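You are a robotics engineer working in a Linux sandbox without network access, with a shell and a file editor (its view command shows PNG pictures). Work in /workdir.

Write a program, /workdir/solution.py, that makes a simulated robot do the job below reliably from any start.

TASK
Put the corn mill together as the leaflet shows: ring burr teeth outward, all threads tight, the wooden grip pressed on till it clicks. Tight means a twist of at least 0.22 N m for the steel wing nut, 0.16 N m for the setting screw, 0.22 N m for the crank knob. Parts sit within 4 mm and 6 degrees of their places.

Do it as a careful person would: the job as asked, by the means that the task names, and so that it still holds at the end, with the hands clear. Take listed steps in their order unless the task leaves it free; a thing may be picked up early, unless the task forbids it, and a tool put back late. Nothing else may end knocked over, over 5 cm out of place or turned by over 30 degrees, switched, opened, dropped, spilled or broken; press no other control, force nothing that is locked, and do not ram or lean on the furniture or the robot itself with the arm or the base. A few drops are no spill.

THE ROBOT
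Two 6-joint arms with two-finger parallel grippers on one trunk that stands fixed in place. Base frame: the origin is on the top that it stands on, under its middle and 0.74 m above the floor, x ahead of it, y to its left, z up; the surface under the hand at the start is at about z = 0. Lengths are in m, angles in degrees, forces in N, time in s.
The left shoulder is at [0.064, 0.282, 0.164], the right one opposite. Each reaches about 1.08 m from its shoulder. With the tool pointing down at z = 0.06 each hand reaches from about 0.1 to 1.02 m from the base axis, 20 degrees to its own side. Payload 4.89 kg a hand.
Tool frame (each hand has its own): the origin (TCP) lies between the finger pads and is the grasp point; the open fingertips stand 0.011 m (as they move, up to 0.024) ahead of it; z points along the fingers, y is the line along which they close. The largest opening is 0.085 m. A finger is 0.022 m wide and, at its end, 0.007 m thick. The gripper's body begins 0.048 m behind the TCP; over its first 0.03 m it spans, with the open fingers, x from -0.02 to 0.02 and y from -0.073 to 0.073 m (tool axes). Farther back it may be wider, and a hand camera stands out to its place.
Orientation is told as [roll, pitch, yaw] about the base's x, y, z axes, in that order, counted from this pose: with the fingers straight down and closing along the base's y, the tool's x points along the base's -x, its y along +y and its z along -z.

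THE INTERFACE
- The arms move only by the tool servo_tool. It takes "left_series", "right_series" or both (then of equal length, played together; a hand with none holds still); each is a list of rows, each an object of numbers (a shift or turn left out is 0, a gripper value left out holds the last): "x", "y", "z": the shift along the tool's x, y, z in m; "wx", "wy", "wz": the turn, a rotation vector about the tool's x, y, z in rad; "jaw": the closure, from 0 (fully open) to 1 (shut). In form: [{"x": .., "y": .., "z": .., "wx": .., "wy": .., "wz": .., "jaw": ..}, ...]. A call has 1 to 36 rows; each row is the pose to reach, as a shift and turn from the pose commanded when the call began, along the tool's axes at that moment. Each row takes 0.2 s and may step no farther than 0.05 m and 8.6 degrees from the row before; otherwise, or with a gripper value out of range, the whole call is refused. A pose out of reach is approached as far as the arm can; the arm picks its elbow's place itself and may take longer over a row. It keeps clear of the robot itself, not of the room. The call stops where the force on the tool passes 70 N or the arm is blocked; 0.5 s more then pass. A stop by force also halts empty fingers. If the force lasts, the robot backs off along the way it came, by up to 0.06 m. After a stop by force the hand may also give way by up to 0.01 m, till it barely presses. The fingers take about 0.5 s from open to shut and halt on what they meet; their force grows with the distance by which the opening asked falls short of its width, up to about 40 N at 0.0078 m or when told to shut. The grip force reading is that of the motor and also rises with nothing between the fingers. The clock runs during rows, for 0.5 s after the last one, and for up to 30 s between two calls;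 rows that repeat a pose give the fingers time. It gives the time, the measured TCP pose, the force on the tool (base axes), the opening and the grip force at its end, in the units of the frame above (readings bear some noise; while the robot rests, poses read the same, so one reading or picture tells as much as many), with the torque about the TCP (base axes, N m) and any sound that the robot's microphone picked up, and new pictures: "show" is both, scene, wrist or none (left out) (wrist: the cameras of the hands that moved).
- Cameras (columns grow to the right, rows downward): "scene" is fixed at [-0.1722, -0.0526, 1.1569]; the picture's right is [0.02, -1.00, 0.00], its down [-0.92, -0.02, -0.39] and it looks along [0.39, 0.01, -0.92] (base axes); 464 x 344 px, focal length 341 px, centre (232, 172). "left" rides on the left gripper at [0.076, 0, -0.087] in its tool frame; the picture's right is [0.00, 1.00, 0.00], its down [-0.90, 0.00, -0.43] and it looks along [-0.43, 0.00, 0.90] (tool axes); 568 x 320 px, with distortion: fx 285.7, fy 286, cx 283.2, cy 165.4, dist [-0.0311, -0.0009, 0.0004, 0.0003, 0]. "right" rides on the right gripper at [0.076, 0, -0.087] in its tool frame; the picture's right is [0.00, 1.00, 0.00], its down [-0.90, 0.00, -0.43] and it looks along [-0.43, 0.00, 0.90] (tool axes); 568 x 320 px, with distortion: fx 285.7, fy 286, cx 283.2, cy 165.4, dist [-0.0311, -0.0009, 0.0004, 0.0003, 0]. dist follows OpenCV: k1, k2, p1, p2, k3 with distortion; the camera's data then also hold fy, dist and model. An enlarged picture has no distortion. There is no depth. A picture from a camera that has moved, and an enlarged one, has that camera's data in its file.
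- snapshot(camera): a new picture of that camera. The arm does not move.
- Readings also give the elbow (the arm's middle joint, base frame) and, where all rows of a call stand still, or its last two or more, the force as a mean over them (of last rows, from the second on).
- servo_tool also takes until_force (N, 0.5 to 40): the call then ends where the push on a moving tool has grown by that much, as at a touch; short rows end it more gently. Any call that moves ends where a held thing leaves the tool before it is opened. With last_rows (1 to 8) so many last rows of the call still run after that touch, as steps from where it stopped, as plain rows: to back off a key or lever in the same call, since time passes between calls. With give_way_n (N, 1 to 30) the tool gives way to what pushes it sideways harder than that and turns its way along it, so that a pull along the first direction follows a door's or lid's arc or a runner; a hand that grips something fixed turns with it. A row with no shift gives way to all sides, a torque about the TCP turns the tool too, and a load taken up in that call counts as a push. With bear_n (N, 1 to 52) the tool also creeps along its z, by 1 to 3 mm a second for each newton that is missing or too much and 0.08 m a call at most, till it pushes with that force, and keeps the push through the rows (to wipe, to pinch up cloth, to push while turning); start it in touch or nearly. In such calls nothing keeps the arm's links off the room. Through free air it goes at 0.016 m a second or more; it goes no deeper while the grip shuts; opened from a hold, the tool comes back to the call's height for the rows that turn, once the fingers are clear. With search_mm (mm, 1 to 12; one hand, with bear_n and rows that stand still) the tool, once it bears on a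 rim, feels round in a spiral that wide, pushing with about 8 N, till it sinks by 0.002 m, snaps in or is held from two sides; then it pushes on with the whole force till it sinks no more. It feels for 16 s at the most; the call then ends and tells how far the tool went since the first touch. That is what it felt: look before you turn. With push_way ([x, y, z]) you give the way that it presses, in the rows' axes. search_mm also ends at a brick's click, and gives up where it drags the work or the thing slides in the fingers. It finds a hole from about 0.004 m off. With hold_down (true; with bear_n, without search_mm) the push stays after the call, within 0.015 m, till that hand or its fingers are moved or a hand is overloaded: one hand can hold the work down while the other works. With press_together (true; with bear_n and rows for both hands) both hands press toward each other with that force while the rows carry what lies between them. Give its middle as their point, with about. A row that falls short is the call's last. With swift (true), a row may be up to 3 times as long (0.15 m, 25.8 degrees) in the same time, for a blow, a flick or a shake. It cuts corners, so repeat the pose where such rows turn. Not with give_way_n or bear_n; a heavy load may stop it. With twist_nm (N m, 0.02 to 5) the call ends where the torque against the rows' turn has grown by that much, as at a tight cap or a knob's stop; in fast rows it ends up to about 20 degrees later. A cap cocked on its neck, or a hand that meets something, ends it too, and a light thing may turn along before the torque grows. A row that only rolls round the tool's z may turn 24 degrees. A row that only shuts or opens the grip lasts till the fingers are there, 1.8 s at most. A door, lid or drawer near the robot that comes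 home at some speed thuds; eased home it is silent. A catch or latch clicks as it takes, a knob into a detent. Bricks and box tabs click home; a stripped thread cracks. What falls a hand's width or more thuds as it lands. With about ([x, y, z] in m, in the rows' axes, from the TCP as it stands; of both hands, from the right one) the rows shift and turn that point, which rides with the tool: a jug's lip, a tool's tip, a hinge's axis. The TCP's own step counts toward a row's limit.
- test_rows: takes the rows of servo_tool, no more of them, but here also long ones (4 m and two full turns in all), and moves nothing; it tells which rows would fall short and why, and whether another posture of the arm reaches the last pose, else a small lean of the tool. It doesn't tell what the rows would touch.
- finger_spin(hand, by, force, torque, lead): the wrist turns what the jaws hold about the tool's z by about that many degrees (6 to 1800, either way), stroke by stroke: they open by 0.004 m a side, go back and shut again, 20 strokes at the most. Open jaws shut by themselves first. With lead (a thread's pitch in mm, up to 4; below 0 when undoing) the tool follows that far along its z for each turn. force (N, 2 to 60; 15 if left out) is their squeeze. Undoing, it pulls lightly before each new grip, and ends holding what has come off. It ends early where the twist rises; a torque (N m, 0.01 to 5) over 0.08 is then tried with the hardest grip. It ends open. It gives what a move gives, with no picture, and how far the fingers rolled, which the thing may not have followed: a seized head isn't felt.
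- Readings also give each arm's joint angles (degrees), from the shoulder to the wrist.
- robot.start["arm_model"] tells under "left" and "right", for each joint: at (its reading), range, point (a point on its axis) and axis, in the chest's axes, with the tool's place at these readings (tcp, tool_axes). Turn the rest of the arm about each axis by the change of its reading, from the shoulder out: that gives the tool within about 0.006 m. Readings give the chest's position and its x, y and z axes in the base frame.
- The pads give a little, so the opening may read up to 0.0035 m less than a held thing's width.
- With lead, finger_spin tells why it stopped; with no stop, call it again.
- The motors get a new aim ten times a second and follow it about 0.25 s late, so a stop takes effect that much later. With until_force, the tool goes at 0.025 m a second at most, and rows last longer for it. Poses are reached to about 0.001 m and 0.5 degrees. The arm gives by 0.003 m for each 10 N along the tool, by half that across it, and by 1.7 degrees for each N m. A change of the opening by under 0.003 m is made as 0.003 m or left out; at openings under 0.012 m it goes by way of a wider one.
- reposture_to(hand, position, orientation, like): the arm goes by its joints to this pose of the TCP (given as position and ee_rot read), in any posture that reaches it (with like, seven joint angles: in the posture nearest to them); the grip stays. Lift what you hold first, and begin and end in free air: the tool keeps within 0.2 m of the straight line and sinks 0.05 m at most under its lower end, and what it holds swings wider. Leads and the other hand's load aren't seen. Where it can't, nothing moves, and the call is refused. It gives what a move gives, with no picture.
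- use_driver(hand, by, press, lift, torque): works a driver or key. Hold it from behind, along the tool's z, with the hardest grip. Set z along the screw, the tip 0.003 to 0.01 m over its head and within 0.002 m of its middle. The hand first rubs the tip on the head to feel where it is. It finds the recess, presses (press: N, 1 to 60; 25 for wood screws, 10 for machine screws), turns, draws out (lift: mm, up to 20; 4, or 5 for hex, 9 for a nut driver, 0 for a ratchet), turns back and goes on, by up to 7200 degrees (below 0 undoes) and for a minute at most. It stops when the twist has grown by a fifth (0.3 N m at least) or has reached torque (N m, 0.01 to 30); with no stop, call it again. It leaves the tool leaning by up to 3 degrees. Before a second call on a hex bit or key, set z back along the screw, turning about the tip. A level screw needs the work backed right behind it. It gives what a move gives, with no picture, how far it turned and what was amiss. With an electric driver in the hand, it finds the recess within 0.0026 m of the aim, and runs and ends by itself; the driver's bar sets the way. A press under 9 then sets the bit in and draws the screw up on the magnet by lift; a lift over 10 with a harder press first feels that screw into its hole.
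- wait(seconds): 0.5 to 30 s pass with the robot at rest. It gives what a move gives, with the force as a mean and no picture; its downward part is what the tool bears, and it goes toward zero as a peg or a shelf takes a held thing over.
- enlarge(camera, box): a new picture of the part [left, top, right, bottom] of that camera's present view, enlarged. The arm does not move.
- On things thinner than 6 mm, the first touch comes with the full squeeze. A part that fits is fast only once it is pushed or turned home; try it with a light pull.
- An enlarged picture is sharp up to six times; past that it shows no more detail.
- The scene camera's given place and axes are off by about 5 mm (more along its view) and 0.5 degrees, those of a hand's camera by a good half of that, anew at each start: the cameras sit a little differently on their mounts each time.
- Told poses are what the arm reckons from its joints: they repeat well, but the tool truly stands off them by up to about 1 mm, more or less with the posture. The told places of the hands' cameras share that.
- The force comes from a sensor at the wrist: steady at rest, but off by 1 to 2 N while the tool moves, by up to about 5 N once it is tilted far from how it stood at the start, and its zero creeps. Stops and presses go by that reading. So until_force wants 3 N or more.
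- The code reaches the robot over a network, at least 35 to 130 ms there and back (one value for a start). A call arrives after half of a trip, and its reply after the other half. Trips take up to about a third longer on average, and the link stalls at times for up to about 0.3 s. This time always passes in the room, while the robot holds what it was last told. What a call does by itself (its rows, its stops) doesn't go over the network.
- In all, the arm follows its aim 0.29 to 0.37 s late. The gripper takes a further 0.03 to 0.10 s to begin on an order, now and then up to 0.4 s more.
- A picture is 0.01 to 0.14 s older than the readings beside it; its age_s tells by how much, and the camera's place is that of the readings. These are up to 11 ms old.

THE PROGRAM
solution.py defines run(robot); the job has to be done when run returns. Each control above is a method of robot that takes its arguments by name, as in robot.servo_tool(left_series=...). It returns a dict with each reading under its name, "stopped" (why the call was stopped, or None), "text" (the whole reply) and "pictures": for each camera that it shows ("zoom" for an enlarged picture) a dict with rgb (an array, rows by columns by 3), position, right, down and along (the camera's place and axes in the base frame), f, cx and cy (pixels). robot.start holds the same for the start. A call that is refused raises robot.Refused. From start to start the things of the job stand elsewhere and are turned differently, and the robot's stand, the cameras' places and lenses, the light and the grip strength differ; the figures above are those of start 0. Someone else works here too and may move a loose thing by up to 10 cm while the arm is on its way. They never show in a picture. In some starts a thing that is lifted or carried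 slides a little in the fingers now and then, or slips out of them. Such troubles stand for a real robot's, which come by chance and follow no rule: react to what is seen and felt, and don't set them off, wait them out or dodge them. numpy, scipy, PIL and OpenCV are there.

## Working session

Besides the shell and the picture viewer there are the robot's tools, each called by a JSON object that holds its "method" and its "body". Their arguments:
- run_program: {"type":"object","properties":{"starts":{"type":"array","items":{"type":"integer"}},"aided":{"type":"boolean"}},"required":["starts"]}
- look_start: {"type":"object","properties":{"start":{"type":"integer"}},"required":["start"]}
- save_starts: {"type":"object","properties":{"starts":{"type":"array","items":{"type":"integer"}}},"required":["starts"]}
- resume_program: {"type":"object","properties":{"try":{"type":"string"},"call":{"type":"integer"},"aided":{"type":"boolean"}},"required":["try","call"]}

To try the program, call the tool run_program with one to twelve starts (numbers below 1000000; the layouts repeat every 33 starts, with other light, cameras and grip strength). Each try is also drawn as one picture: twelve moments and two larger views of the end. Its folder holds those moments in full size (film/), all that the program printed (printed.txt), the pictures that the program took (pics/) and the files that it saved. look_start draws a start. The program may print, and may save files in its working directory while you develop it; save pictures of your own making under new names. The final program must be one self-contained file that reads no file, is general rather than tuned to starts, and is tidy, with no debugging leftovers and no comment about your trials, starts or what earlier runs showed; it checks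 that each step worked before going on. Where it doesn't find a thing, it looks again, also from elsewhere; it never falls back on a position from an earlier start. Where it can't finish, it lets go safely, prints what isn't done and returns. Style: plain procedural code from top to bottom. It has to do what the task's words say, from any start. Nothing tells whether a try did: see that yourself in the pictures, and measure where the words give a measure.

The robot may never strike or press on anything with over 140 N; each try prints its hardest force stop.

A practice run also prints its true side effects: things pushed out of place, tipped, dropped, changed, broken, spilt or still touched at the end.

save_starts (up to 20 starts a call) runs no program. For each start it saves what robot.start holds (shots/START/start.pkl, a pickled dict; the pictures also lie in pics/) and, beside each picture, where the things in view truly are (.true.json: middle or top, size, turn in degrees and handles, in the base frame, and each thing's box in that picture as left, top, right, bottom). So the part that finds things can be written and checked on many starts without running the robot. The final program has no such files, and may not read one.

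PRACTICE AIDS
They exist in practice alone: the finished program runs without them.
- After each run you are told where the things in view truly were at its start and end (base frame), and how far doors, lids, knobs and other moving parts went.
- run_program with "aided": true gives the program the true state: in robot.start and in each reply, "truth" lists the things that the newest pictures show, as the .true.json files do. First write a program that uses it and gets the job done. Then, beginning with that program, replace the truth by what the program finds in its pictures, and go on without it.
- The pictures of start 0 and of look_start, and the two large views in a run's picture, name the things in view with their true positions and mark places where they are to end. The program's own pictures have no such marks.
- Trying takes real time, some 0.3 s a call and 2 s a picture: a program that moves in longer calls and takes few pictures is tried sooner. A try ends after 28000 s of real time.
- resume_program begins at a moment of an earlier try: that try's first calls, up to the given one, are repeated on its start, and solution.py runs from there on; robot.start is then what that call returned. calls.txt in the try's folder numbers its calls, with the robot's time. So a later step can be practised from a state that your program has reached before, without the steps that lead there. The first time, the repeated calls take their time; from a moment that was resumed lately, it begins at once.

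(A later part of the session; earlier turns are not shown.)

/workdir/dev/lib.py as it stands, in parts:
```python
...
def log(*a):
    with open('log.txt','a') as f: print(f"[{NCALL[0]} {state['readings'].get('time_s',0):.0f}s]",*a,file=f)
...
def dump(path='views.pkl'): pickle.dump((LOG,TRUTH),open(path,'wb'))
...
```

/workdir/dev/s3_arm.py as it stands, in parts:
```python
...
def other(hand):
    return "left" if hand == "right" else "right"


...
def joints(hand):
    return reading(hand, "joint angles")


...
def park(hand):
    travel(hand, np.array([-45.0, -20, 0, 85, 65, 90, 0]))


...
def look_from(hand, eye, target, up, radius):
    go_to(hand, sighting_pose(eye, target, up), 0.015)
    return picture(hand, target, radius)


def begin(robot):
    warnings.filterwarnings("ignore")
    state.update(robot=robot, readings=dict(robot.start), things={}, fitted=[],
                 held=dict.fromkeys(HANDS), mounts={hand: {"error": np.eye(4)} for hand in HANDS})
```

```bash
cd /workdir/dev; cat s0_head.py s1_shapes.py
```

```text
"""Puts the corn mill together: the right arm works at the burr end, the left at the crank end.

Poses are 4 x 4 matrices in the base frame (metres); shapes are given in millimetres.
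Things are found by fitting the edges of their shapes to the hand cameras' pictures.
"""
import warnings

import cv2
import numpy as np
from scipy.spatial.transform import Rotation

MM = 0.001
X, Y, Z = np.eye(3)
HANDS = ("left", "right")


class Trouble(Exception):
    """A step did not work."""


# ---------------------------------------------------------------- poses

def shift(x=0.0, y=0.0, z=0.0):
    pose = np.eye(4)
    pose[:3, 3] = x, y, z
    return pose


def turn(axis, degrees):
    pose = np.eye(4)
    pose[:3, :3] = Rotation.from_rotvec(np.radians(degrees) * np.asarray(axis)).as_matrix()
    return pose


def frame(origin, z_axis, x_hint):
    z_axis = unit(z_axis)
    y_axis = unit(np.cross(z_axis, x_hint))
    pose = shift(*origin)
    pose[:3, :3] = np.column_stack([np.cross(y_axis, z_axis), y_axis, z_axis])
    return pose


def from_steps(six):
    pose = shift(*six[:3])
    pose[:3, :3] = Rotation.from_rotvec(six[3:]).as_matrix()
    return pose


def to_steps(pose):
    return np.r_[pose[:3, 3], Rotation.from_matrix(pose[:3, :3]).as_rotvec()]


def inverse(pose):
    return np.linalg.inv(pose)


def apply(pose, points):
    return np.asarray(points) @ pose[:3, :3].T + pose[:3, 3]


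def length(vectors):
    return np.linalg.norm(vectors, axis=-1)


def unit(vectors):
    vectors = np.asarray(vectors, float)
    return vectors / np.maximum(length(vectors), 1e-12)[..., None]


def gap(a, b):
    """Distance (m) and angle (degrees) between two poses."""
    steps = to_steps(inverse(a) @ b)
    return length(steps[:3]), np.degrees(length(steps[3:]))


def wrap(degrees, period=360):
    return (degrees + period / 2) % period - period / 2


def heading(vector):
    return np.degrees(np.arctan2(vector[1], vector[0]))


# ---------------------------------------------------------------- shapes

def tube(z0, z1, r0, r1=None, bore=0.0, bore1=None, pose=np.eye(4), rims=(1, 1)):
    """A piece of a cone or cylinder about z; rims says at which ends an edge shows."""
    r1 = r0 if r1 is None else r1
    bore1 = bore if bore1 is None else bore1
    reach = max(r0, r1) * MM
    return {"z": np.array([z0, z1]) * MM, "r": np.array([r0, r1]) * MM,
            "bore": np.array([bore, bore1]) * MM, "pose": pose, "rims": rims,
            "corners": reach * np.array([[1, 1], [-1, 1], [-1, -1], [1, -1]])}


def prism(corners, z0, z1, pose=np.eye(4), hollow=False):
    """A convex outline (anticlockwise) drawn along z; a hollow one has edges but hides nothing."""
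    return {"z": np.array([z0, z1]) * MM, "corners": np.array(corners) * MM, "pose": pose,
            "hollow": hollow}


def box(x0, x1, y0, y1, z0, z1, pose=np.eye(4), hollow=False):
    return prism([(x1, y1), (x0, y1), (x0, y0), (x1, y0)], z0, z1, pose, hollow)


def wings(scale, half_thickness):
    outline = scale * np.array([(7, 3), (12.5, 4.3), (20, 12), (19, 18), (15, 20), (11, 19.5), (5, 10)])
    return [prism(outline, -half_thickness, half_thickness, turn(Z, side) @ turn(X, 90))
            for side in (0, 180)]


# The mill's frame lies in the face of its flange, z along the axis toward the burr end, x up.
# A part's frame lies in the face that goes on first, z pointing away from the mill.
AXIS_HEIGHT = 135 * MM
STUDS = (shift(y=-62 * MM), shift(y=62 * MM))
THROAT = shift(z=-56.6 * MM) @ turn(Y, 90)
CRANK_PIN = shift(x=-95 * MM)
SHAPES = {
    "mill": [tube(0, 9.4, 25.3, bore=22.3), tube(-7, 0, 49.8), tube(-99.7, -7, 27, rims=(1, 0)),
             tube(-122.6, -99.7, 16.7, bore=9, rims=(1, 0)),
             tube(0, 52.1, 30, bore=25.7, pose=THROAT, rims=(0, 1)),
             box(-10, 10, -72, 72, -6.7, -0.3), box(-133.2, -125.2, -53.7, 53.7, -104.3, 13),
             tube(-103, -28, 16, pose=shift(z=-45 * MM) @ turn(Y, 90), rims=(0, 0)),
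             *[tube(0, 50.4, 7.9, 6.9, pose=stud) for stud in STUDS],
             *[tube(50.4, 76, 2.7, pose=stud, rims=(0, 1)) for stud in STUDS]],
    "ring": [tube(0, 9, 45.9, bore=26.8)],
    "auger": [tube(-65.6, -49, 3.8, rims=(1, 0)), box(-5.2, 5.2, -5.2, 5.2, -47, -35.7),
              tube(-35.7, 0, 8, rims=(1, 0)), tube(0, 5, 18, 20), tube(5, 96.6, 13, rims=(0, 0)),
              tube(96.6, 100, 20), box(-6.8, 6.8, -6.8, 6.8, 100, 121)],
    "hub": [tube(0, 7.2, 45.9), tube(7.2, 27.1, 14.9)],
    "yoke": [box(-14, 14, -73.8, 73.8, 0, 7.5), tube(7.5, 18.8, 11, bore=5.5),
             *[tube(7.49, 7.5, 3.65, pose=stud, rims=(0, 1)) for stud in STUDS]],
    "nut": [tube(0, 8.7, 7.2, 6.85, bore=3.25), *wings(0.86, 1.6)],
    "screw": [tube(-28, 0, 3.4, rims=(1, 0)), tube(0, 3, 8.45, rims=(1, 0)),
              tube(3, 12.1, 8.45, 5.8, rims=(0, 1)), *wings(1.0, 1.8)],
    "crank": [tube(0, 13.7, 16), box(-5.5, 5.5, -5.5, 5.5, 13.7, 13.7, hollow=True),
              box(-95, 0, -7.5, 7.5, 2, 10), tube(0, 13.5, 14, pose=CRANK_PIN),
              tube(13.5, 58, 4.9, pose=CRANK_PIN)],
    "knob": [tube(0, 6, 9, rims=(1, 0)), tube(6, 19.8, 11, bore=4.2),
             *[tube(6, 18.8, 6.9, pose=turn(Z, lobe) @ shift(x=12.5 * MM)) for lobe in (0, 120, 240)]],
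    "grip": [tube(0, 25, 12.5, 14.5, bore=5.5, rims=(1, 0)), tube(25, 48, 14.5, rims=(0, 0)),
             tube(48, 66, 14.5, 13.6, rims=(0, 0)), tube(66, 71.1, 13.6, 8.5, rims=(0, 1))],
    "hopper": [tube(0, 15, 22.4, bore=20, rims=(1, 0)), tube(15, 18, 24, bore=20, rims=(0, 1)),
               tube(18, 77.7, 26, 60, bore=24, bore1=56.2, rims=(0, 0)), tube(77.7, 90, 60, bore=56.2)],
    "block": [box(-30, 30, -30, 30, 0, 36), tube(35.99, 36, 4.9, rims=(0, 1))],
    "leaflet": [prism([(-96, 0), (96, 0), (42, 265)], -210, 210, turn(X, 90))],
}


def shape_of(name):
    return SHAPES[kind_of(name)]


def kind_of(name):
    return name.split()[0]


def fingertip(opening):
    """How far (m) the fingertips stand ahead of the TCP at this opening (m)."""
    return (np.sqrt(57.15 ** 2 - (opening / MM / 2 - 4.9) ** 2) - 43) * 0.95 * MM + 11 * MM


def finger_shape(opening):
    inner, tip = opening / MM / 2, fingertip(opening) / MM
    pad = [(inner, tip), (inner, tip - 40), (inner + 24, tip - 40), (inner + 7, tip)]
    across = turn(Z, 90) @ turn(X, 90)
    return [solid for side in (0, 180) for solid in (
        prism(pad, -11, 11, turn(Z, side) @ across),
        box(-20, 20, inner, inner + 31, -78, tip - 38, turn(Z, side)))]


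def distance_to(points, shape, pose):
    """Roughly how far points lie outside a shape (below 0: inside)."""
    nearest = np.full(points.shape[:-1], np.inf)
    for solid in shape:
        local, z = apply(inverse(pose @ solid["pose"]), points), solid["z"]
        if "r" in solid:
            radius = length(local[..., :2])
            aside = radius - np.interp(local[..., 2], z, solid["r"])
            if solid["bore"].any():
                aside = np.maximum(aside, np.interp(local[..., 2], z, solid["bore"]) - radius)
        else:
            normals = unit(np.roll(solid["corners"], -1, axis=0) - solid["corners"])[:, ::-1] * [1, -1]
            aside = (local[..., :2] @ normals.T - (normals * solid["corners"]).sum(1)).max(-1)
        beyond = np.maximum(z[0] - local[..., 2], local[..., 2] - z[1])
        nearest = np.minimum(nearest, np.hypot(aside.clip(0), beyond.clip(0))
                             + np.maximum(aside, beyond).clip(max=0))
    return nearest
```

```bash
cd /workdir/dev; cat s2_fit.py s3_arm.py
```

```text
# ---------------------------------------------------------------- edges of shapes

def line_points(a, b, spacing):
    count = int(length(b - a) / spacing + 0.5)
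    share = (np.arange(count)[:, None] + 0.5) / max(count, 1)
    return np.hstack([a + share * (b - a), np.tile(unit(b - a), (count, 1))])


def circle_points(radius, z, spacing):
    angle = np.linspace(0, 2 * np.pi, max(10, int(2 * np.pi * radius / spacing)), endpoint=False)
    cos, sin = np.cos(angle), np.sin(angle)
    return np.column_stack([radius * cos, radius * sin, z + 0 * cos, -sin, cos, 0 * cos])


def edge_points(shape, eye, spacing):
    """Points and tangents of a shape's edges and outlines as seen from eye, in its own frame."""
    found = []
    for solid in shape:
        z, pieces = solid["z"], [np.zeros((0, 6))]
        if "r" in solid:
            for end in np.flatnonzero(solid["rims"]):
                pieces += [circle_points(r, z[end], spacing)
                           for r in (solid["r"][end], solid["bore"][end]) if r > 0]
            seen_from, r = apply(inverse(solid["pose"]), eye), solid["r"]
            at_eye = r[0] + (r[1] - r[0]) * (seen_from[2] - z[0]) / (z[1] - z[0])
            cosine = at_eye / max(length(seen_from[:2]), 1e-9)
            for side in (-1, 1) if abs(cosine) < 1 else ():
                angle = np.radians(heading(seen_from)) + side * np.arccos(cosine)
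                ends = np.column_stack([r * np.cos(angle), r * np.sin(angle), z])
                pieces.append(line_points(ends[0], ends[1], spacing))
        else:
            for a, b in zip(solid["corners"], np.roll(solid["corners"], 1, axis=0)):
                pieces += [line_points(np.r_[a, end], np.r_[b, end], spacing) for end in set(z)]
                pieces.append(line_points(np.r_[a, z[0]], np.r_[a, z[1]], spacing))
        pieces = np.vstack(pieces)
        found.append(np.hstack([apply(solid["pose"], pieces[:, :3]),
                                pieces[:, 3:] @ solid["pose"][:3, :3].T]))
    found = np.vstack(found)
    return found[:, :3], found[:, 3:]


def hidden(points, eye, things):
    """Which points are hidden from eye by things, a list of (shape, pose)."""
    slack = 0.15 * MM
    result = np.zeros(len(points), bool)
    for shape, pose in things:
        for solid in shape:
            if solid.get("hollow"):
                continue
            to_solid = inverse(pose @ solid["pose"])
            start = apply(to_solid, points)
            way = apply(to_solid, eye) - start
            corners, z = solid["corners"], solid["z"]
            side = unit(np.roll(corners, -1, axis=0) - corners)
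            normals = np.vstack([np.column_stack([side[:, 1], -side[:, 0], 0 * side[:, 0]]), -Z, Z])
            limits = np.r_[(normals[:-2, :2] * corners).sum(1), -z[0], z[1]] - slack
            rate = way @ normals.T + 1e-12
            share = (limits - start @ normals.T) / rate
            enter = np.where(rate < 0, share, 0).max(1).clip(0)
            leave = np.where(rate > 0, share, 1).min(1).clip(max=1)
            hit = np.flatnonzero(enter < leave)
            if "r" in solid and len(hit):
                share = np.linspace(enter[hit], leave[hit], 12)
                probe = start[hit] + share[..., None] * way[hit]
                radius = length(probe[..., :2])
                inside = radius < np.interp(probe[..., 2], z, solid["r"]) - slack
                walled = radius > np.interp(probe[..., 2], z, solid["bore"]) + slack
                hit = hit[inside.any(0) & walled.any(0)]
            result[hit] = True
    return result


# ---------------------------------------------------------------- fitting shapes to pictures

def camera_pose(view):
    return view["told"] @ view["mount"]["error"]


def project(view, points, camera=None):
    local = apply(inverse(camera_pose(view) if camera is None else camera), points)
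    return view["f"] * local[..., :2] / np.maximum(local[..., 2:], 1e-3) + view["centre"]


def pixel_size(view, point):
    return max(apply(inverse(camera_pose(view)), point)[2], 0.05) / view["f"]


def in_picture(view, pixels, margin=3):
    size = np.array(view["rgb"].shape[1::-1])
    return ((pixels > margin) & (pixels < size - 1 - margin)).all(-1)


def sample(image, pixels):
    pixels = pixels.astype(np.float32)
    return cv2.remap(image, pixels[..., 0], pixels[..., 1], cv2.INTER_LINEAR)


def contrast_map(view, blur):
    """Per pixel, the products gx gx, gx gy and gy gy of the brightness and colour gradients."""
    if blur not in view["maps"]:
        red, green, blue = np.log(view["rgb"].astype(np.float32) + 25).transpose(2, 0, 1)
        layers = np.dstack([(red + green + blue) / 3, 2 * (red - green), 0.7 * (green - blue)])
        layers = cv2.GaussianBlur(layers, (0, 0), blur) * (np.hypot(blur, 1) / 8)
        gx, gy = cv2.Sobel(layers, -1, 1, 0), cv2.Sobel(layers, -1, 0, 1)
        view["maps"][blur] = np.dstack([(gx * gx).sum(2), (gx * gy).sum(2),
                                        (gy * gy).sum(2)]).astype(np.float32)
    return view["maps"][blur]


def edge_strength(view, pixels, normals, blur):
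    """Contrast across an edge with these normals, less the contrast along it."""
    xx, xy, yy = np.moveaxis(sample(contrast_map(view, blur), pixels), -1, 0)
    nx, ny = normals[..., 0], normals[..., 1]
    across = xx * nx * nx + 2 * xy * nx * ny + yy * ny * ny
    return np.sqrt((across - 3 * (xx + yy - across)).clip(0))


def visible_edges(view, shape, pose, others=(), step=4.0):
    """The shape's edge points that the view can see, with their pixels and normals there."""
    eye = camera_pose(view)[:3, 3]
    spacing = step * pixel_size(view, pose[:3, 3])
    points, tangents = edge_points(shape, apply(inverse(pose), eye), spacing)
    world = apply(pose, points)
    pixels = project(view, world)
    keep = np.flatnonzero(in_picture(view, pixels))
    keep = keep[~hidden(world[keep], eye, [(shape, pose), *view["fingers"], *others])]
    along = unit(project(view, apply(pose, points[keep] + 1e-4 * tangents[keep])) - pixels[keep])
    return points[keep], pixels[keep], along[:, ::-1] * [1, -1]


def edge_candidates(view, pixels, normals, reach):
    """Offsets (pixels) and weights of the picture's edges along each normal."""
    steps = np.arange(-int(reach) - 2, int(reach) + 2.1, 0.5)
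    strength = edge_strength(view, pixels[:, None] + steps[:, None] * normals[:, None],
                             normals[:, None], 0.9)
    before, middle, after = strength[:, :-2], strength[:, 1:-1], strength[:, 2:]
    peak = (middle > before) & (middle >= after) & (middle > 0.012)
    offsets = steps[1:-1] + 0.25 * (after - before) / np.maximum(2 * middle - before - after, 1e-9)
    return offsets * peak, peak * middle ** 2 / (middle ** 2 + 0.05 ** 2)


def small_motions(pose):
    return [pose @ from_steps(1e-5 * step) for step in np.eye(6)]


def fit(views, shape, pose, play, others=(), reach=3.0, mounts=()):
    """Moves pose till the shape's edges lie on those in the views.

    play is how far the pose may be off: mm along and degrees about its own x, y and z.
    reach (mm) is how far edges are looked for. The errors of the cameras' mounts that are
    listed are fitted too. Gives the pose and the share of the edges that were found.
    """
    play = np.r_[play, [3, 3, 3, 0.4, 0.4, 0.4] * len(mounts)]
    stiffness = (np.maximum(play, 1e-4) * np.resize([MM] * 3 + [np.pi / 180] * 3, len(play))) ** -2
    moved = np.zeros(len(play))
    for width in reach * MM * np.array([1, 0.6, 0.35, 0.2, 0.1, 0]):
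        terms = []
        for view in views:
            points, pixels, normals = visible_edges(view, shape, pose, others)
            if len(points) < 3:
                continue
            spread = max(width / pixel_size(view, pose[:3, 3]), 1.0)
            slopes = [project(view, apply(near, points)) for near in small_motions(pose)]
            for mount in mounts:
                slopes += [project(view, apply(pose, points), near) if mount is view["mount"]
                           else pixels for near in small_motions(camera_pose(view))]
            slopes = ((np.array(slopes) - pixels) * normals).sum(2).T / 1e-5
            terms.append((slopes, spread, *edge_candidates(view, pixels, normals, 2 * spread)))
        if not terms:
            return pose, 0.0
        step = np.zeros(len(play))
        for _ in range(8):
            matrix, pull, found = np.diag(stiffness), -stiffness * moved, []
            for slopes, spread, offsets, weights in terms:
                weights = weights * np.exp(-0.5 * ((offsets - (slopes @ step)[:, None]) / spread) ** 2)
                total = weights.sum(1)
                target = (weights * offsets).sum(1) / (total + 1e-9)
                trust = total / (total + 0.15) / (2 * spread) ** 2
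                matrix += slopes.T @ (slopes * trust[:, None])
                pull += slopes.T @ (trust * target)
                found.append(total / (total + 0.15) * 1.15)
            step = np.linalg.solve(matrix, pull)
        moved += step
        pose = pose @ from_steps(step[:6])
        for mount, change in zip(mounts, step[6:].reshape(-1, 6)):
            mount["error"] = mount["error"] @ from_steps(change)
    return pose, float(np.concatenate(found).clip(max=1).mean())


# ---------------------------------------------------------------- the arms and the room they need

# robot, its newest readings, the cameras' mount errors, the poses of the things (things),
# what each hand holds with its pose in the tool's frame (held) and the parts on the mill (fitted)
state = {}

UPPER_ARM, FOREARM, WRIST_SIDE, WRIST_LINK, HAND_LENGTH = 0.425, 0.3922, 0.134, 0.0997, 0.242
JOINTS_LOW = np.array([-120, -80, 0, 15, -60, -150, -170])
JOINTS_HIGH = np.array([140, 90, 0, 155, 230, 150, 170])
WIDE_OPEN = 85 * MM
MAST = np.array([(0, 0, 0.05, 0.055), (0.045, 0, 0.085, 0.035), (-0.08, 0, 0.085, 0.04),
                 *[(-0.3 * up, -0.06 * up, 0.1 + up, 0.035) for up in np.arange(0.04, 0.7, 0.05)]])


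def side_of(hand):
    return 1 if hand == "right" else -1


def other(hand):
    return "left" if hand == "right" else "right"


def arm_base(hand):
    return np.array([0.06, -0.42 * side_of(hand), 0.164])


def reading(hand, name):
    return np.array(state["readings"][f"{hand}_{name}"], float)


def joints(hand):
    return reading(hand, "joint angles")


def opening_of(hand):
    return float(reading(hand, "grip_width"))


def tool_pose(hand):
    pose = shift(*reading(hand, "position"))
    pose[:3, :3] = Rotation.from_euler("xyz", reading(hand, "ee_rot"), degrees=True).as_matrix()
    return pose @ turn(Y, 180)


def arm_frames(hand, angles):
    """For rows of joint angles: the tool's poses, and balls (x, y, z, radius) that cover the arm."""
    pan, lift, _, elbow, pitch, bend, roll = np.radians(np.atleast_2d(angles)).T[..., None]
    side = side_of(hand)
    ahead, aside = np.cos(pan) * X + side * np.sin(pan) * Y, side * np.cos(pan) * Y - np.sin(pan) * X
    slopes = (lift, lift + elbow, lift + elbow - pitch + np.pi / 2, lift + elbow - pitch + np.pi)
    upper, fore, link, down = [ahead * np.sin(slope) + Z * np.cos(slope) for slope in slopes]
    base = arm_base(hand) + 0 * ahead
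    middle = base + UPPER_ARM * upper
    wrist = middle + FOREARM * fore
    centre = wrist + WRIST_SIDE * aside + WRIST_LINK * link
    along = np.cos(bend) * aside + np.sin(bend) * down
    across = -np.cos(roll) * link - side * np.sin(roll) * np.cross(along, link)
    tool = np.tile(np.eye(4), (len(pan), 1, 1))
    tool[:, :3] = np.stack([across, np.cross(along, across), along, centre + HAND_LENGTH * along], -1)
    balls = [(base - 0.12 * Z, 0.078), (base, 0.066), (base + 0.08 * aside, 0.062),
             (base + 0.155 * aside, 0.062),
             *[(base + 0.138 * aside + far * upper, 0.052) for far in np.arange(0.08, 0.4, 0.068)],
             *[(middle + far * aside, 0.062) for far in (0.15, 0.075, 0)],
             *[(middle + far * fore, 0.044) for far in np.arange(0.08, 0.36, 0.062)],
             *[(wrist + far * aside, 0.046) for far in (-0.015, 0.06)],
             *[(centre - far * link, 0.046) for far in (0.12, 0.065)],
             *[(centre + far * along, 0.044) for far in (-0.02, 0.03, 0.08)]]
    return tool, np.stack([np.column_stack([at, np.full(len(at), size)]) for at, size in balls], 1)


def hand_balls(opening):
    """Balls that cover the gripper and its camera, in the tool's frame."""
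    inner, tip = opening / MM / 2, fingertip(opening) / MM
    balls = [(0, 0, -125, 41), (0, 0, -104, 38), (79, 0, -99, 29), (50, 0, -128, 20)]
    for y in (-1, 1):
        balls += [(0, y * 18, -70, 22), (0, y * (inner + 13), tip - 54, 20), (0, y * 42, -76, 20)]
        balls += [(x * (11 - size), y * (inner + size), tip - back, size) for x in (-1, 0, 1)
                  for back, size in ((3.6, 3.6), (10, 4), (18, 6), (29, 10))]
    return np.array(balls) * MM


def postures(hand, pose):
    """The joint angles, within their ranges, that put the tool at pose."""
    side, along = side_of(hand), pose[:3, 2]
    centre = pose[:3, 3] - HAND_LENGTH * along - arm_base(hand)
    if length(centre[:2]) < WRIST_SIDE + 0.02:
        return []
    pan = np.arctan2(side * centre[1], centre[0]) - np.arcsin(WRIST_SIDE / length(centre[:2]))
    ahead, aside = np.cos(pan) * X + side * np.sin(pan) * Y, side * np.cos(pan) * Y - np.sin(pan) * X
    found = []
    for flip in (1, -1):
        slope = np.arctan2(flip * along @ ahead, flip * along[2]) - np.pi / 2
        link = ahead * np.sin(slope) + Z * np.cos(slope)
        wrist = centre - WRIST_LINK * link
        out, up = wrist @ ahead, wrist[2]
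        cosine = (out ** 2 + up ** 2 - UPPER_ARM ** 2 - FOREARM ** 2) / (2 * UPPER_ARM * FOREARM)
        elbow = np.arccos(np.clip(cosine, -1, 1))
        lift = np.arctan2(out, up) - np.arctan2(FOREARM * np.sin(elbow), UPPER_ARM + FOREARM * cosine)
        roll = side * np.arctan2(pose[:3, 0] @ np.cross(link, along), -pose[:3, 0] @ link)
        angles = np.degrees([pan, lift, 0, elbow, lift + elbow - slope + np.pi / 2,
                             flip * np.arccos(np.clip(along @ aside, -1, 1)), roll])
        angles[4] = wrap(angles[4] - 90) + 90
        if (angles >= JOINTS_LOW).all() and (angles <= JOINTS_HIGH).all():
            found.append(angles)
    return found


def ball_gaps(these, those):
    apart = length(these[..., :, None, :3] - those[..., None, :, :3])
    return (apart - these[..., :, None, 3] - those[..., None, :, 3]).min((-1, -2))


def outline_of(name, spacing=8 * MM):
    return edge_points(shape_of(name), X, spacing)[0]


SIZES = {kind: length(outline_of(kind)).max() for kind in SHAPES}


def room_around(balls, ignore=()):
    """For rows of balls, the least distance to the things that are not to be ignored."""
    room = np.full(balls.shape[:-1], 0.06)
    for name, pose in state["things"].items():
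        near = length(balls[..., :3] - pose[:3, 3]) - balls[..., 3] < SIZES[kind_of(name)] + 0.06
        if name not in ignore and near.any():
            shape = shape_of(name) + [tube(0, 100, 20.5)] * (name == "auger")
            room[near] = np.minimum(room[near], distance_to(balls[near][:, :3], shape, pose)
                                    - balls[near][:, 3])
    return room.min(-1)


def placed_balls(tools, balls):
    centres = np.einsum("nij,kj->nki", tools[:, :3, :3], balls[:, :3]) + tools[:, None, :3, 3]
    return np.dstack([centres, np.tile(balls[:, 3], (len(tools), 1))])


def load_balls(load):
    if load is None:
        return np.zeros((0, 4))
    points = apply(load[1], outline_of(load[0]))
    return np.column_stack([points, np.zeros(len(points))])


def clearance(hand, angles, opening, load=None, ignore=()):
    """For rows of joint angles, the room left round the arm, its hand and its load."""
    tools, arm = arm_frames(hand, angles)
    end = placed_balls(tools, np.vstack([hand_balls(opening), load_balls(load)]))
    moving = np.concatenate([arm[:, 2:], end], 1)
    wrist_on = moving[:, 16:]
    body = [ball_gaps(wrist_on, arm[:, :12]), ball_gaps(end, arm[:, 12:17]), ball_gaps(moving, MAST)]
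    if other(hand) not in ignore:
        far_tool, far_arm = arm_frames(other(hand), joints(other(hand)))
        far_end = placed_balls(far_tool, np.vstack([hand_balls(opening_of(other(hand))),
                                                    load_balls(state["held"][other(hand)])[::4]]))
        body.append(ball_gaps(moving, np.vstack([far_arm[0], far_end[0]])))
    return np.min([np.min(body, 0) - 0.015, (moving[..., 2] - moving[..., 3]).min(1),
                   room_around(moving, ignore)], 0)


def between(start, goal, step=3.0):
    return np.linspace(start, goal, int(np.abs(goal - start).max() / step) + 2)


def route(hand, goal):
    """Joint angles that lead clear of everything from where the arm is to goal."""
    start, opening, load = joints(hand), opening_of(hand), state["held"][hand]
    least = clearance(hand, [start, goal], opening, load).min()
    margin = min(0.025, least - 0.2 * abs(least) - MM)

    def is_clear(a, b):
        steps = between(a, b)
        wrists = arm_frames(hand, steps)[0] @ [0, 0, -HAND_LENGTH, 1]
        pans = np.radians(steps[:, 0])
        out = ((wrists[:, :2] - arm_base(hand)[:2])
               * np.column_stack([np.cos(pans), side_of(hand) * np.sin(pans)])).sum(1)
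        return (out.min() > 0.06 and clearance(hand, steps[::5], opening, load).min() > margin
                and clearance(hand, steps, opening, load).min() > margin)

    if is_clear(start, goal):
        return [start, goal]
    dice = np.random.default_rng(0)
    trees = ([[start]], [[goal]])
    for attempt in range(500):
        spread = min(1.0, 0.15 + attempt / 80)
        via = start + (goal - start) * dice.uniform(size=7 if attempt % 2 else 1)
        via = via + spread * dice.normal([0, -15, 0, -25, 0, 0, 0], [30, 20, 0, 25, 30, 25, 25])
        via = via.clip(JOINTS_LOW, JOINTS_HIGH)
        if clearance(hand, via, opening, load)[0] < margin:
            continue
        reached = []
        for tree in trees:
            nearest = sorted(tree[1:], key=lambda path: length(path[-1] - via))[:2]
            path = next((path for path in [tree[0], *nearest] if is_clear(path[-1], via)), None)
            if path:
                tree.append(path + [via])
                reached.append(path)
        if len(reached) == 2:
            return reached[0] + [via] + reached[1][::-1]
    raise Trouble(f"the {hand} arm finds no clear way")


# ---------------------------------------------------------------- moving

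def call(control, **arguments):
    reply = getattr(state["robot"], control)(**arguments)
    state["readings"].update(reply)
    return reply


def row(step, opening=None):
    """A servo row for a step in the tool's frame; opening is in m."""
    result = dict(zip(("x", "y", "z", "wx", "wy", "wz"), map(float, to_steps(step))))
    if opening is not None:
        result["jaw"] = float(np.clip(1 - opening / WIDE_OPEN, 0, 1))
    return result


def servo(hand, rows, **options):
    return call("servo_tool", **{hand + "_series": rows}, **options)


def set_jaws(hand, opening):
    servo(hand, [row(np.eye(4), opening)] * 2)


def follow(hand, poses, **options):
    """Plays poses as rows, in as few calls as can be, till one is stopped."""
    start, rows = tool_pose(hand), []
    for index, pose in enumerate(poses):
        rows.append(row(inverse(start) @ pose))
        if index == len(poses) - 1 or len(rows) == 35 or gap(start, pose)[1] > 165:
            reply = servo(hand, rows + rows[-1:], **options)
            if reply["stopped"] or gap(tool_pose(hand), pose)[0] > 0.01:
                break
            start, rows = pose, []
    return reply


def glide(hand, goal, speed=0.12, **options):
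    """Moves the tool along a straight line."""
    start = tool_pose(hand)
    far, angle = gap(start, goal)
    count = int(max(far / (0.2 * speed), angle / 5)) + 1
    shares = (1 - np.cos(np.linspace(0, np.pi, count + 1)[1:])) / 2
    steps = to_steps(inverse(start) @ goal)
    return follow(hand, [start @ from_steps(steps * share) for share in shares], **options)


def settle(hand, goal):
    """Moves the tool to goal through free air and takes up what is left of the error."""
    for _ in range(4):
        far, angle = gap(tool_pose(hand), goal)
        if far < 0.3 * MM and angle < 0.4:
            return
        if glide(hand, goal, 0.08)["stopped"]:
            return


def travel(hand, goal):
    """Moves the arm to the joint angles goal along a clear route."""
    pace = 0.7 if state["held"][hand] else 1.0
    for _ in range(4):
        if np.abs(joints(hand) - goal).max() < 0.3:
            return
        corners = route(hand, goal)
        angles = np.vstack([between(a, b, 0.5) for a, b in zip(corners, corners[1:])])
        tools = arm_frames(hand, angles)[0]
        turns = Rotation.from_matrix(tools[1:, :3, :3] @ tools[:-1, :3, :3].transpose(0, 2, 1))
        effort = np.max([length(np.diff(tools[:, :3, 3], axis=0)) / (0.042 * pace),
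                         np.degrees(turns.magnitude()) / 7.5,
                         np.abs(np.diff(angles, axis=0)).max(1) / 10], 0)
        progress = np.r_[0, np.cumsum(effort)]
        weights = np.r_[0.3, 0.7, np.ones(max(0, int(progress[-1]) - 1)), 0.7, 0.3]
        marks = np.cumsum(weights) / weights.sum() * progress[-1]
        steps = np.column_stack([np.interp(marks, progress, column) for column in angles.T])
        reply = follow(hand, list(arm_frames(hand, steps)[0]))
        if reply["stopped"]:
            raise Trouble(reply["stopped"])
        far, angle = gap(tool_pose(hand), tools[-1])
        if far < 0.005 and angle < 3 and np.abs(joints(hand) - goal).max() < 25:
            return
    raise Trouble(f"the {hand} arm falls short of its goal")


def effort_to(hand, angles):
    return length((angles - joints(hand)) * [1, 1, 0, 1, 0.6, 0.6, 0.4])


def go_to(hand, pose, margin=0.004):
    """Moves the tool to pose in the nearest posture that has room there."""
    options = [angles for angles in postures(hand, pose)
               if clearance(hand, angles, opening_of(hand), state["held"][hand])[0] > margin]
    if not options:
        raise Trouble(f"the {hand} arm has no room where it has to go")
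    travel(hand, min(options, key=lambda angles: effort_to(hand, angles)))


def park(hand):
    travel(hand, np.array([-45.0, -20, 0, 85, 65, 90, 0]))


# ---------------------------------------------------------------- looking

CAMERA = frame([0.076, 0, -0.087], [-0.431, 0, 0.902], Y)
SIGHT = unit([-0.29, 0, 0.957])


def picture(hand, target, radius):
    """An enlarged picture of what lies within radius of the point target."""
    local = apply(inverse(tool_pose(hand) @ CAMERA), target)
    lens = state["robot"].start["pictures"][hand]
    size = np.array(lens["rgb"].shape[1::-1])
    half = size * np.clip(lens["f"] * radius / local[2] / size[1], 1 / 12, 1 / 2)
    middle = np.clip(lens["f"] * local[:2] / local[2] + [lens["cx"], lens["cy"]], half, size - half)
    corners = [int(round(value)) for value in np.r_[middle - half, middle + half]]
    shot = call("enlarge", camera=hand, box=corners)["pictures"]["zoom"]
    return {"rgb": shot["rgb"], "told": frame(shot["position"], shot["along"], shot["right"]),
            "f": shot["f"], "centre": np.array([shot["cx"], shot["cy"]]) - 0.5,
            "mount": state["mounts"][hand], "maps": {},
            "fingers": [(finger_shape(opening_of(each)), tool_pose(each)) for each in HANDS]}


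def sighting_pose(eye, target, up):
    """The tool's pose that has its camera at eye, looking at target, on the side up of the hand."""
    return frame(eye, np.subtract(target, eye), up) @ inverse(frame(CAMERA[:3, 3], SIGHT, X))


def look_from(hand, eye, target, up, radius):
    go_to(hand, sighting_pose(eye, target, up), 0.015)
    return picture(hand, target, radius)


def begin(robot):
    warnings.filterwarnings("ignore")
    state.update(robot=robot, readings=dict(robot.start), things={}, fitted=[],
                 held=dict.fromkeys(HANDS), mounts={hand: {"error": np.eye(4)} for hand in HANDS})
```

```bash
cd /workdir/dev; cat lib.py show.py; cat ../solution.py
```

```text
"""dev: loads the source pieces into one namespace"""
import glob,os,pickle
for _f in sorted(glob.glob('/workdir/dev/s[0-9]*_*.py')): exec(compile(open(_f).read(),_f,'exec'),globals())
from show import mont
np.set_printoptions(precision=4,suppress=True,linewidth=200)
def old_views(name):
    M={h:{'error':np.eye(4)} for h in HANDS}; out=[]
    for v in pickle.load(open(f'/workdir/data/{name}.pkl','rb')):
        T=frame(v['position'],v['along'],v['right']); tool=shift(*v['tool'][0]); tool[:3,:3]=v['tool'][1]
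        out.append(dict(rgb=v['rgb'],told=T,f=v['f'],centre=np.array([v['cx'],v['cy']])-0.5,mount=M[v['hand']],maps={},fingers=[],tag=v['tag'],hand=v['hand'],tool=tool,truth=v['truth']))
    return out,M
def overlay(view,things,others=(),sc=1,gain=1.3):
    im=np.clip(255*(view['rgb']/255.)**(1/gain),0,255).astype(np.uint8)
    im=cv2.resize(im,None,fx=sc,fy=sc,interpolation=cv2.INTER_CUBIC)
    for k,(shape,pose) in enumerate(things):
        _,px,_=visible_edges(view,shape,pose,list(others)+[t for j,t in enumerate(things) if j!=k])
        for u in (px+0.5)*sc-0.5:
            x,y=int(round(u[0])),int(round(u[1])); im[y:y+1+(sc>1),x:x+1+(sc>1)]=(0,0,255) if k%2==0 else (255,0,255)
    return im
def geofit(views,make,g,pose,play,mounts=(),fixed=(),others=(),widths=(2,1.5,1,0.7,0.5,0.4,0.3,0.3),prior=2.0):
    g=dict(g); names=[n for n in g if n not in fixed]
    play=np.r_[play,[3,3,3,.4,.4,.4]*len(mounts)]
    stiff=np.r_[(np.maximum(play,1e-4)*np.resize([MM]*3+[np.pi/180]*3,len(play)))**-2,np.ones(len(names))/prior**2]
    for width in widths:
        terms=[]
        for v in views:
            eye=camera_pose(v)[:3,3]; ps=pixel_size(v,pose[:3,3]); sp=2.5*ps; le=apply(inverse(pose),eye); shape=make(**g)
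            P,D=edge_points(shape,le,sp); W=apply(pose,P); px=project(v,W)
            keep=in_picture(v,px)&~hidden(W,eye,[(shape,pose),*others,*v['fingers']])
            if keep.sum()<3: continue
            al=unit(project(v,apply(pose,P+1e-4*D))-px); nr=(al[:,::-1]*[1,-1])[keep]; px=px[keep]
            sl=[project(v,apply(n,P[keep])) for n in small_motions(pose)]
            for m in mounts: sl+=[project(v,W[keep],n) if m is v['mount'] else px for n in small_motions(camera_pose(v))]
            for n in names:
                for e in (1e-5,-1e-5):
                    P2,_=edge_points(make(**{**g,n:g[n]+e}),le,sp)
                    if len(P2)==len(P) and np.abs(P2-P).max()<1e-6: break
                else: P2=P
                sl.append(px+(project(v,apply(pose,P2[keep]))-px)*np.sign(e))
            J=((np.array(sl)-px)*nr).sum(2).T/1e-5; spread=max(width*MM/ps,0.8)
            terms.append((J,spread,*edge_candidates(v,px,nr,2*spread)))
        step=np.zeros(len(stiff))
        for _ in range(8):
            A=np.diag(stiff); b=0*stiff; res=[]
            for J,spread,off,w in terms:
                w=w*np.exp(-0.5*((off-(J@step)[:,None])/spread)**2); tot=w.sum(1); tg=(w*off).sum(1)/(tot+1e-9); tr=tot/(tot+.15)/(2*spread)**2
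                A+=J.T@(J*tr[:,None]); b+=J.T@(tr*tg); res.append(round(float((tot/(tot+.15)*1.15).mean()),2))
            step=np.linalg.solve(A,b)
        pose=pose@from_steps(step[:6])
        for i,m in enumerate(mounts): m['error']=m['error']@from_steps(step[6+6*i:12+6*i])
        for n,d in zip(names,step[len(play):]): g[n]+=d
    print({n:round(float(x),2) for n,x in g.items()}); print('found',res,'at',pose[:3,3],'x',pose[:3,0],'z',pose[:3,2])
    for m in mounts: s=to_steps(m['error']); print('mount',np.round(s[:3]*1000,2),np.round(np.degrees(s[3:]),3))
    return g,pose
SHORT={'ring burr':'ring','mill auger':'auger','hub burr':'hub','mill yoke':'yoke','corn mill crank':'crank','corn hopper':'hopper','setting screw':'screw','crank knob':'knob','leaflet':'leaflet','steel wing nut':'nut','crank grip':'grip','screw block':'block'}
LOG=[]; TRUTH={}; NCALL=[0]
_picture=picture; _call=call
def call(control,**k):
    r=_call(control,**k); NCALL[0]+=1
    ex=[l for l in r['text'].split('\n') if not l.startswith(('left_','right_','chest','time_s')) and 'joints allow' not in l and 'times; it has' not in l]
    if ex: log('  call',NCALL[0],control,{a:b for a,b in k.items() if not a.endswith('series')},ex)
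    return r
def log(*a):
    with open('log.txt','a') as f: print(f"[{NCALL[0]} {state['readings'].get('time_s',0):.0f}s]",*a,file=f)
def picture(hand,target,radius):
    v=_picture(hand,target,radius); v['id']=NCALL[0]
    tr=state['readings'].get('truth'); v['truth']=tr
    for t in tr or []: TRUTH[(SHORT.get(t['name'],t['name']),tuple(t['centre']))]=t
    LOG.append({**{k:x for k,x in v.items() if k not in('maps','mount','rgb')},'png':cv2.imencode('.png',v['rgb'])[1],'hand':hand,'error':v['mount']['error'].copy(),'things':dict(state['things']),'held':dict(state['held']),'tool':tool_pose(hand),'joints':{h:joints(h) for h in HANDS}})
    return v
def dump(path='views.pkl'): pickle.dump((LOG,TRUTH),open(path,'wb'))
def load(path,fresh=False):
    L,T=pickle.load(open(path,'rb')); M={h:{'error':np.eye(4)} for h in HANDS}
    for v in L: v.update(rgb=cv2.imdecode(v['png'],1),maps={},mount=M[v['hand']] if fresh else {'error':v['error']})
    return L,T,M
def mm(T):
    s=to_steps(T); return f"({s[0]*1e3:.2f} {s[1]*1e3:.2f} {s[2]*1e3:.2f} | {np.degrees(s[3]):.2f} {np.degrees(s[4]):.2f} {np.degrees(s[5]):.2f})"
import cv2,numpy as np
def mont(ims,cols,out='/workdir/m0.png',sc=1.0,gain=1.0,labels=None):
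    o=[]
    for k,i in enumerate(ims):
        i=np.ascontiguousarray(i[...,::-1]) if i.ndim==3 else cv2.cvtColor(i,cv2.COLOR_GRAY2BGR)
        if gain!=1: i=np.clip(255*(i/255.)**(1/gain),0,255).astype(np.uint8)
        if sc!=1: i=cv2.resize(i,None,fx=sc,fy=sc,interpolation=cv2.INTER_AREA if sc<1 else cv2.INTER_CUBIC)
        cv2.putText(i,str(labels[k] if labels is not None else k),(3,14),0,0.5,(0,255,255),1); o.append(i)
    H=max(i.shape[0] for i in o); W=max(i.shape[1] for i in o); rows=(len(o)+cols-1)//cols
    g=np.zeros((rows*H,cols*W,3),np.uint8)
    for k,i in enumerate(o): g[k//cols*H:k//cols*H+i.shape[0],k%cols*W:k%cols*W+i.shape[1]]=i
    cv2.imwrite(out,g)
import sys; sys.path.insert(0,'/workdir/dev')
from lib import *
def run(robot):
    begin(robot)
    try:
        park('left')
        for h,eye,t in (('right',(0.40,-0.3,0.55),(0.44,-0.32,0)),('right',(0.38,-0.02,0.58),(0.43,0.0,0)),('right',(0.20,-0.17,0.55),(0.15,-0.25,0))):
            look_from(h,eye,t,-X,0.19); log(joints(h))
        h='right'
        if robot.start['right_position'][0]==0.4697:
            state['things']['mill']=frame([0.3476,0.0841,0.135],[0.015,-1,0],Z)
            T=frame([0.27,-0.2,0.08],-Z,-X); T=frame([0.47,-0.45,0.08],-Z,-X); go_to(h,T)
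            for w in (0.085,0.06,0.04,0.02,0.012,0.0):
                set_jaws(h,w); G=shift(z=-0.08+fingertip(w)+0.004)@T
                for k in range(4):
                    glide(h,G); log('settle',k,mm(inverse(G)@tool_pose(h)))
                call('wait',seconds=0.5); log('wait',mm(inverse(G)@tool_pose(h)),reading(h,'force'))
                servo(h,[row(shift(z=0.0006*i)) for i in range(1,15)],until_force=4)
                log('touch',w,opening_of(h),fingertip(opening_of(h)),tool_pose(h)[2,3],reading(h,'force'))
                servo(h,[row(shift(z=-0.01))]); log('after',tool_pose(h)[2,3],reading(h,'force'))
                glide(h,T)
            G=shift(z=-0.08+0.028)@T; glide(h,G)
            servo(h,[row(np.eye(4))]*8,bear_n=20); log('bear',tool_pose(h)[2,3],reading(h,'force'))
            call('wait',seconds=0.5); log('wait',tool_pose(h)[2,3],reading(h,'force'))
            servo(h,[row(shift(z=-0.02))]); log('after',tool_pose(h)[2,3],reading(h,'force'))
            set_jaws(h,0.085); glide(h,T)
            for q in postures(h,frame([0.07,-0.19,0.12],-Z,Y)): log(q,clearance(h,q,0.085))
            travel(h,q); log('flip',joints(h))
        park('right'); log('parked',joints('right'))
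        for h,eye,t in (('left',(0.40,0.36,0.55),(0.44,0.36,0)),('left',(0.20,0.17,0.55),(0.15,0.28,0))):
            look_from(h,eye,t,-X,0.19); log(joints(h))
    finally: dump()
```

View /workdir/start0/pics/000_scene.png

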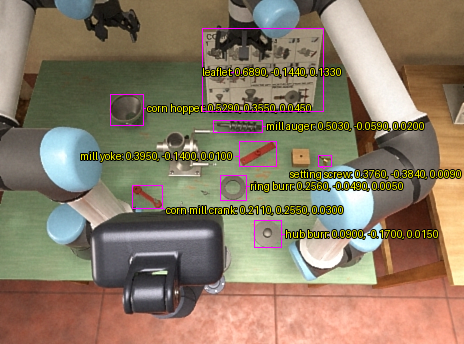

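```bash
cd /workdir; ls shots/0 shots/0/pics pics | head -60; cat shots/0/pics/000_scene.true.json 2>/dev/null | head -120; cat summ.py
```

```text
pics:

shots/0:
pics
start.pkl

shots/0/pics:
000_left.json
000_left.png
000_left.true.json
000_right.json
000_right.png
000_right.true.json
000_scene.json
000_scene.png
000_scene.true.json
{"time_s": 0.0, "things": [{"name": "ring burr", "centre": [0.256, -0.049, 0.005], "size": [0.092, 0.092, 0.009], "yaw": 62.0, "tilt": 0, "foot_top_z": [0.0, 0.009], "box": [220, 175, 246, 200]}, {"name": "mill auger", "centre": [0.503, -0.059, 0.02], "size": [0.041, 0.041, 0.189], "yaw": -3.0, "tilt": 90, "foot_top_z": [-0.003, 0.043], "box": [213, 120, 262, 132]}, {"name": "hub burr", "centre": [0.09, -0.17, 0.015], "size": [0.092, 0.092, 0.029], "yaw": 20.0, "tilt": 0, "foot_top_z": [0.0, 0.029], "box": [254, 220, 281, 247]}, {"name": "mill yoke", "centre": [0.395, -0.14, 0.01], "size": [0.028, 0.148, 0.019], "yaw": 33.0, "tilt": 0, "foot_top_z": [0.0, 0.019], "box": [239, 141, 276, 166]}, {"name": "corn mill crank", "centre": [0.211, 0.255, 0.03], "size": [0.125, 0.032, 0.06], "yaw": 57.0, "tilt": 0, "foot_top_z": [0.0, 0.06], "box": [132, 185, 162, 208]}, {"name": "corn hopper", "centre": [0.529, 0.355, 0.045], "size": [0.12, 0.12, 0.09], "yaw": 99.0, "tilt": 0, "foot_top_z": [0.0, 0.09], "box": [110, 94, 143, 125]}, {"name": "setting screw", "centre": [0.376, -0.384, 0.009], "size": [0.04, 0.017, 0.048], "yaw": -38.0, "tilt": 90, "foot_top_z": [0.0, 0.017], "box": [318, 155, 331, 166]}, {"name": "crank knob", "centre": [0.445, 0.133, 0.01], "size": [0.033, 0.036, 0.02], "yaw": -18.0, "tilt": 0, "foot_top_z": [0.0, 0.02]}, {"name": "leaflet", "centre": [0.689, -0.144, 0.133], "size": [0.42, 0.193, 0.265], "yaw": -86.0, "tilt": 0, "foot_top_z":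 [0.0, 0.265], "box": [202, 28, 323, 111]}]}import json,glob,pickle
for s in range(20):
    th={}
    for c in ['scene','left','right']:
        for t in json.load(open(f'shots/{s}/pics/000_{c}.true.json'))['things']:
            th[t['name']]=t
    print('start',s)
    for n,t in sorted(th.items()):
        print('   ',n,t['centre'],t['size'],t['yaw'],t['tilt'],{k:v for k,v in t.items() if k not in('name','centre','size','yaw','tilt','box','foot_top_z')})
```

```bash
cd /workdir; cat > solution.py <<'E'
import sys; sys.path.insert(0,'/workdir/dev')
from lib import *
SURVEY={'right':[((0.40,-0.30),(0.44,-0.33)),((0.30,-0.06),(0.27,-0.02)),((0.20,-0.17),(0.15,-0.27))],
        'left':[((0.20,0.17),(0.15,0.28)),((0.38,0.06),(0.44,0.0)),((0.40,0.34),(0.44,0.35))]}
def run(robot):
    begin(robot)
    try:
        for h in ('right','left'):
            park(other(h))
            for eye,t in SURVEY[h]:
                look_from(h,(*eye,0.55),(*t,0),-X,0.19); log(joints(h))
    finally: dump()
E
```

```text
(no output)
```

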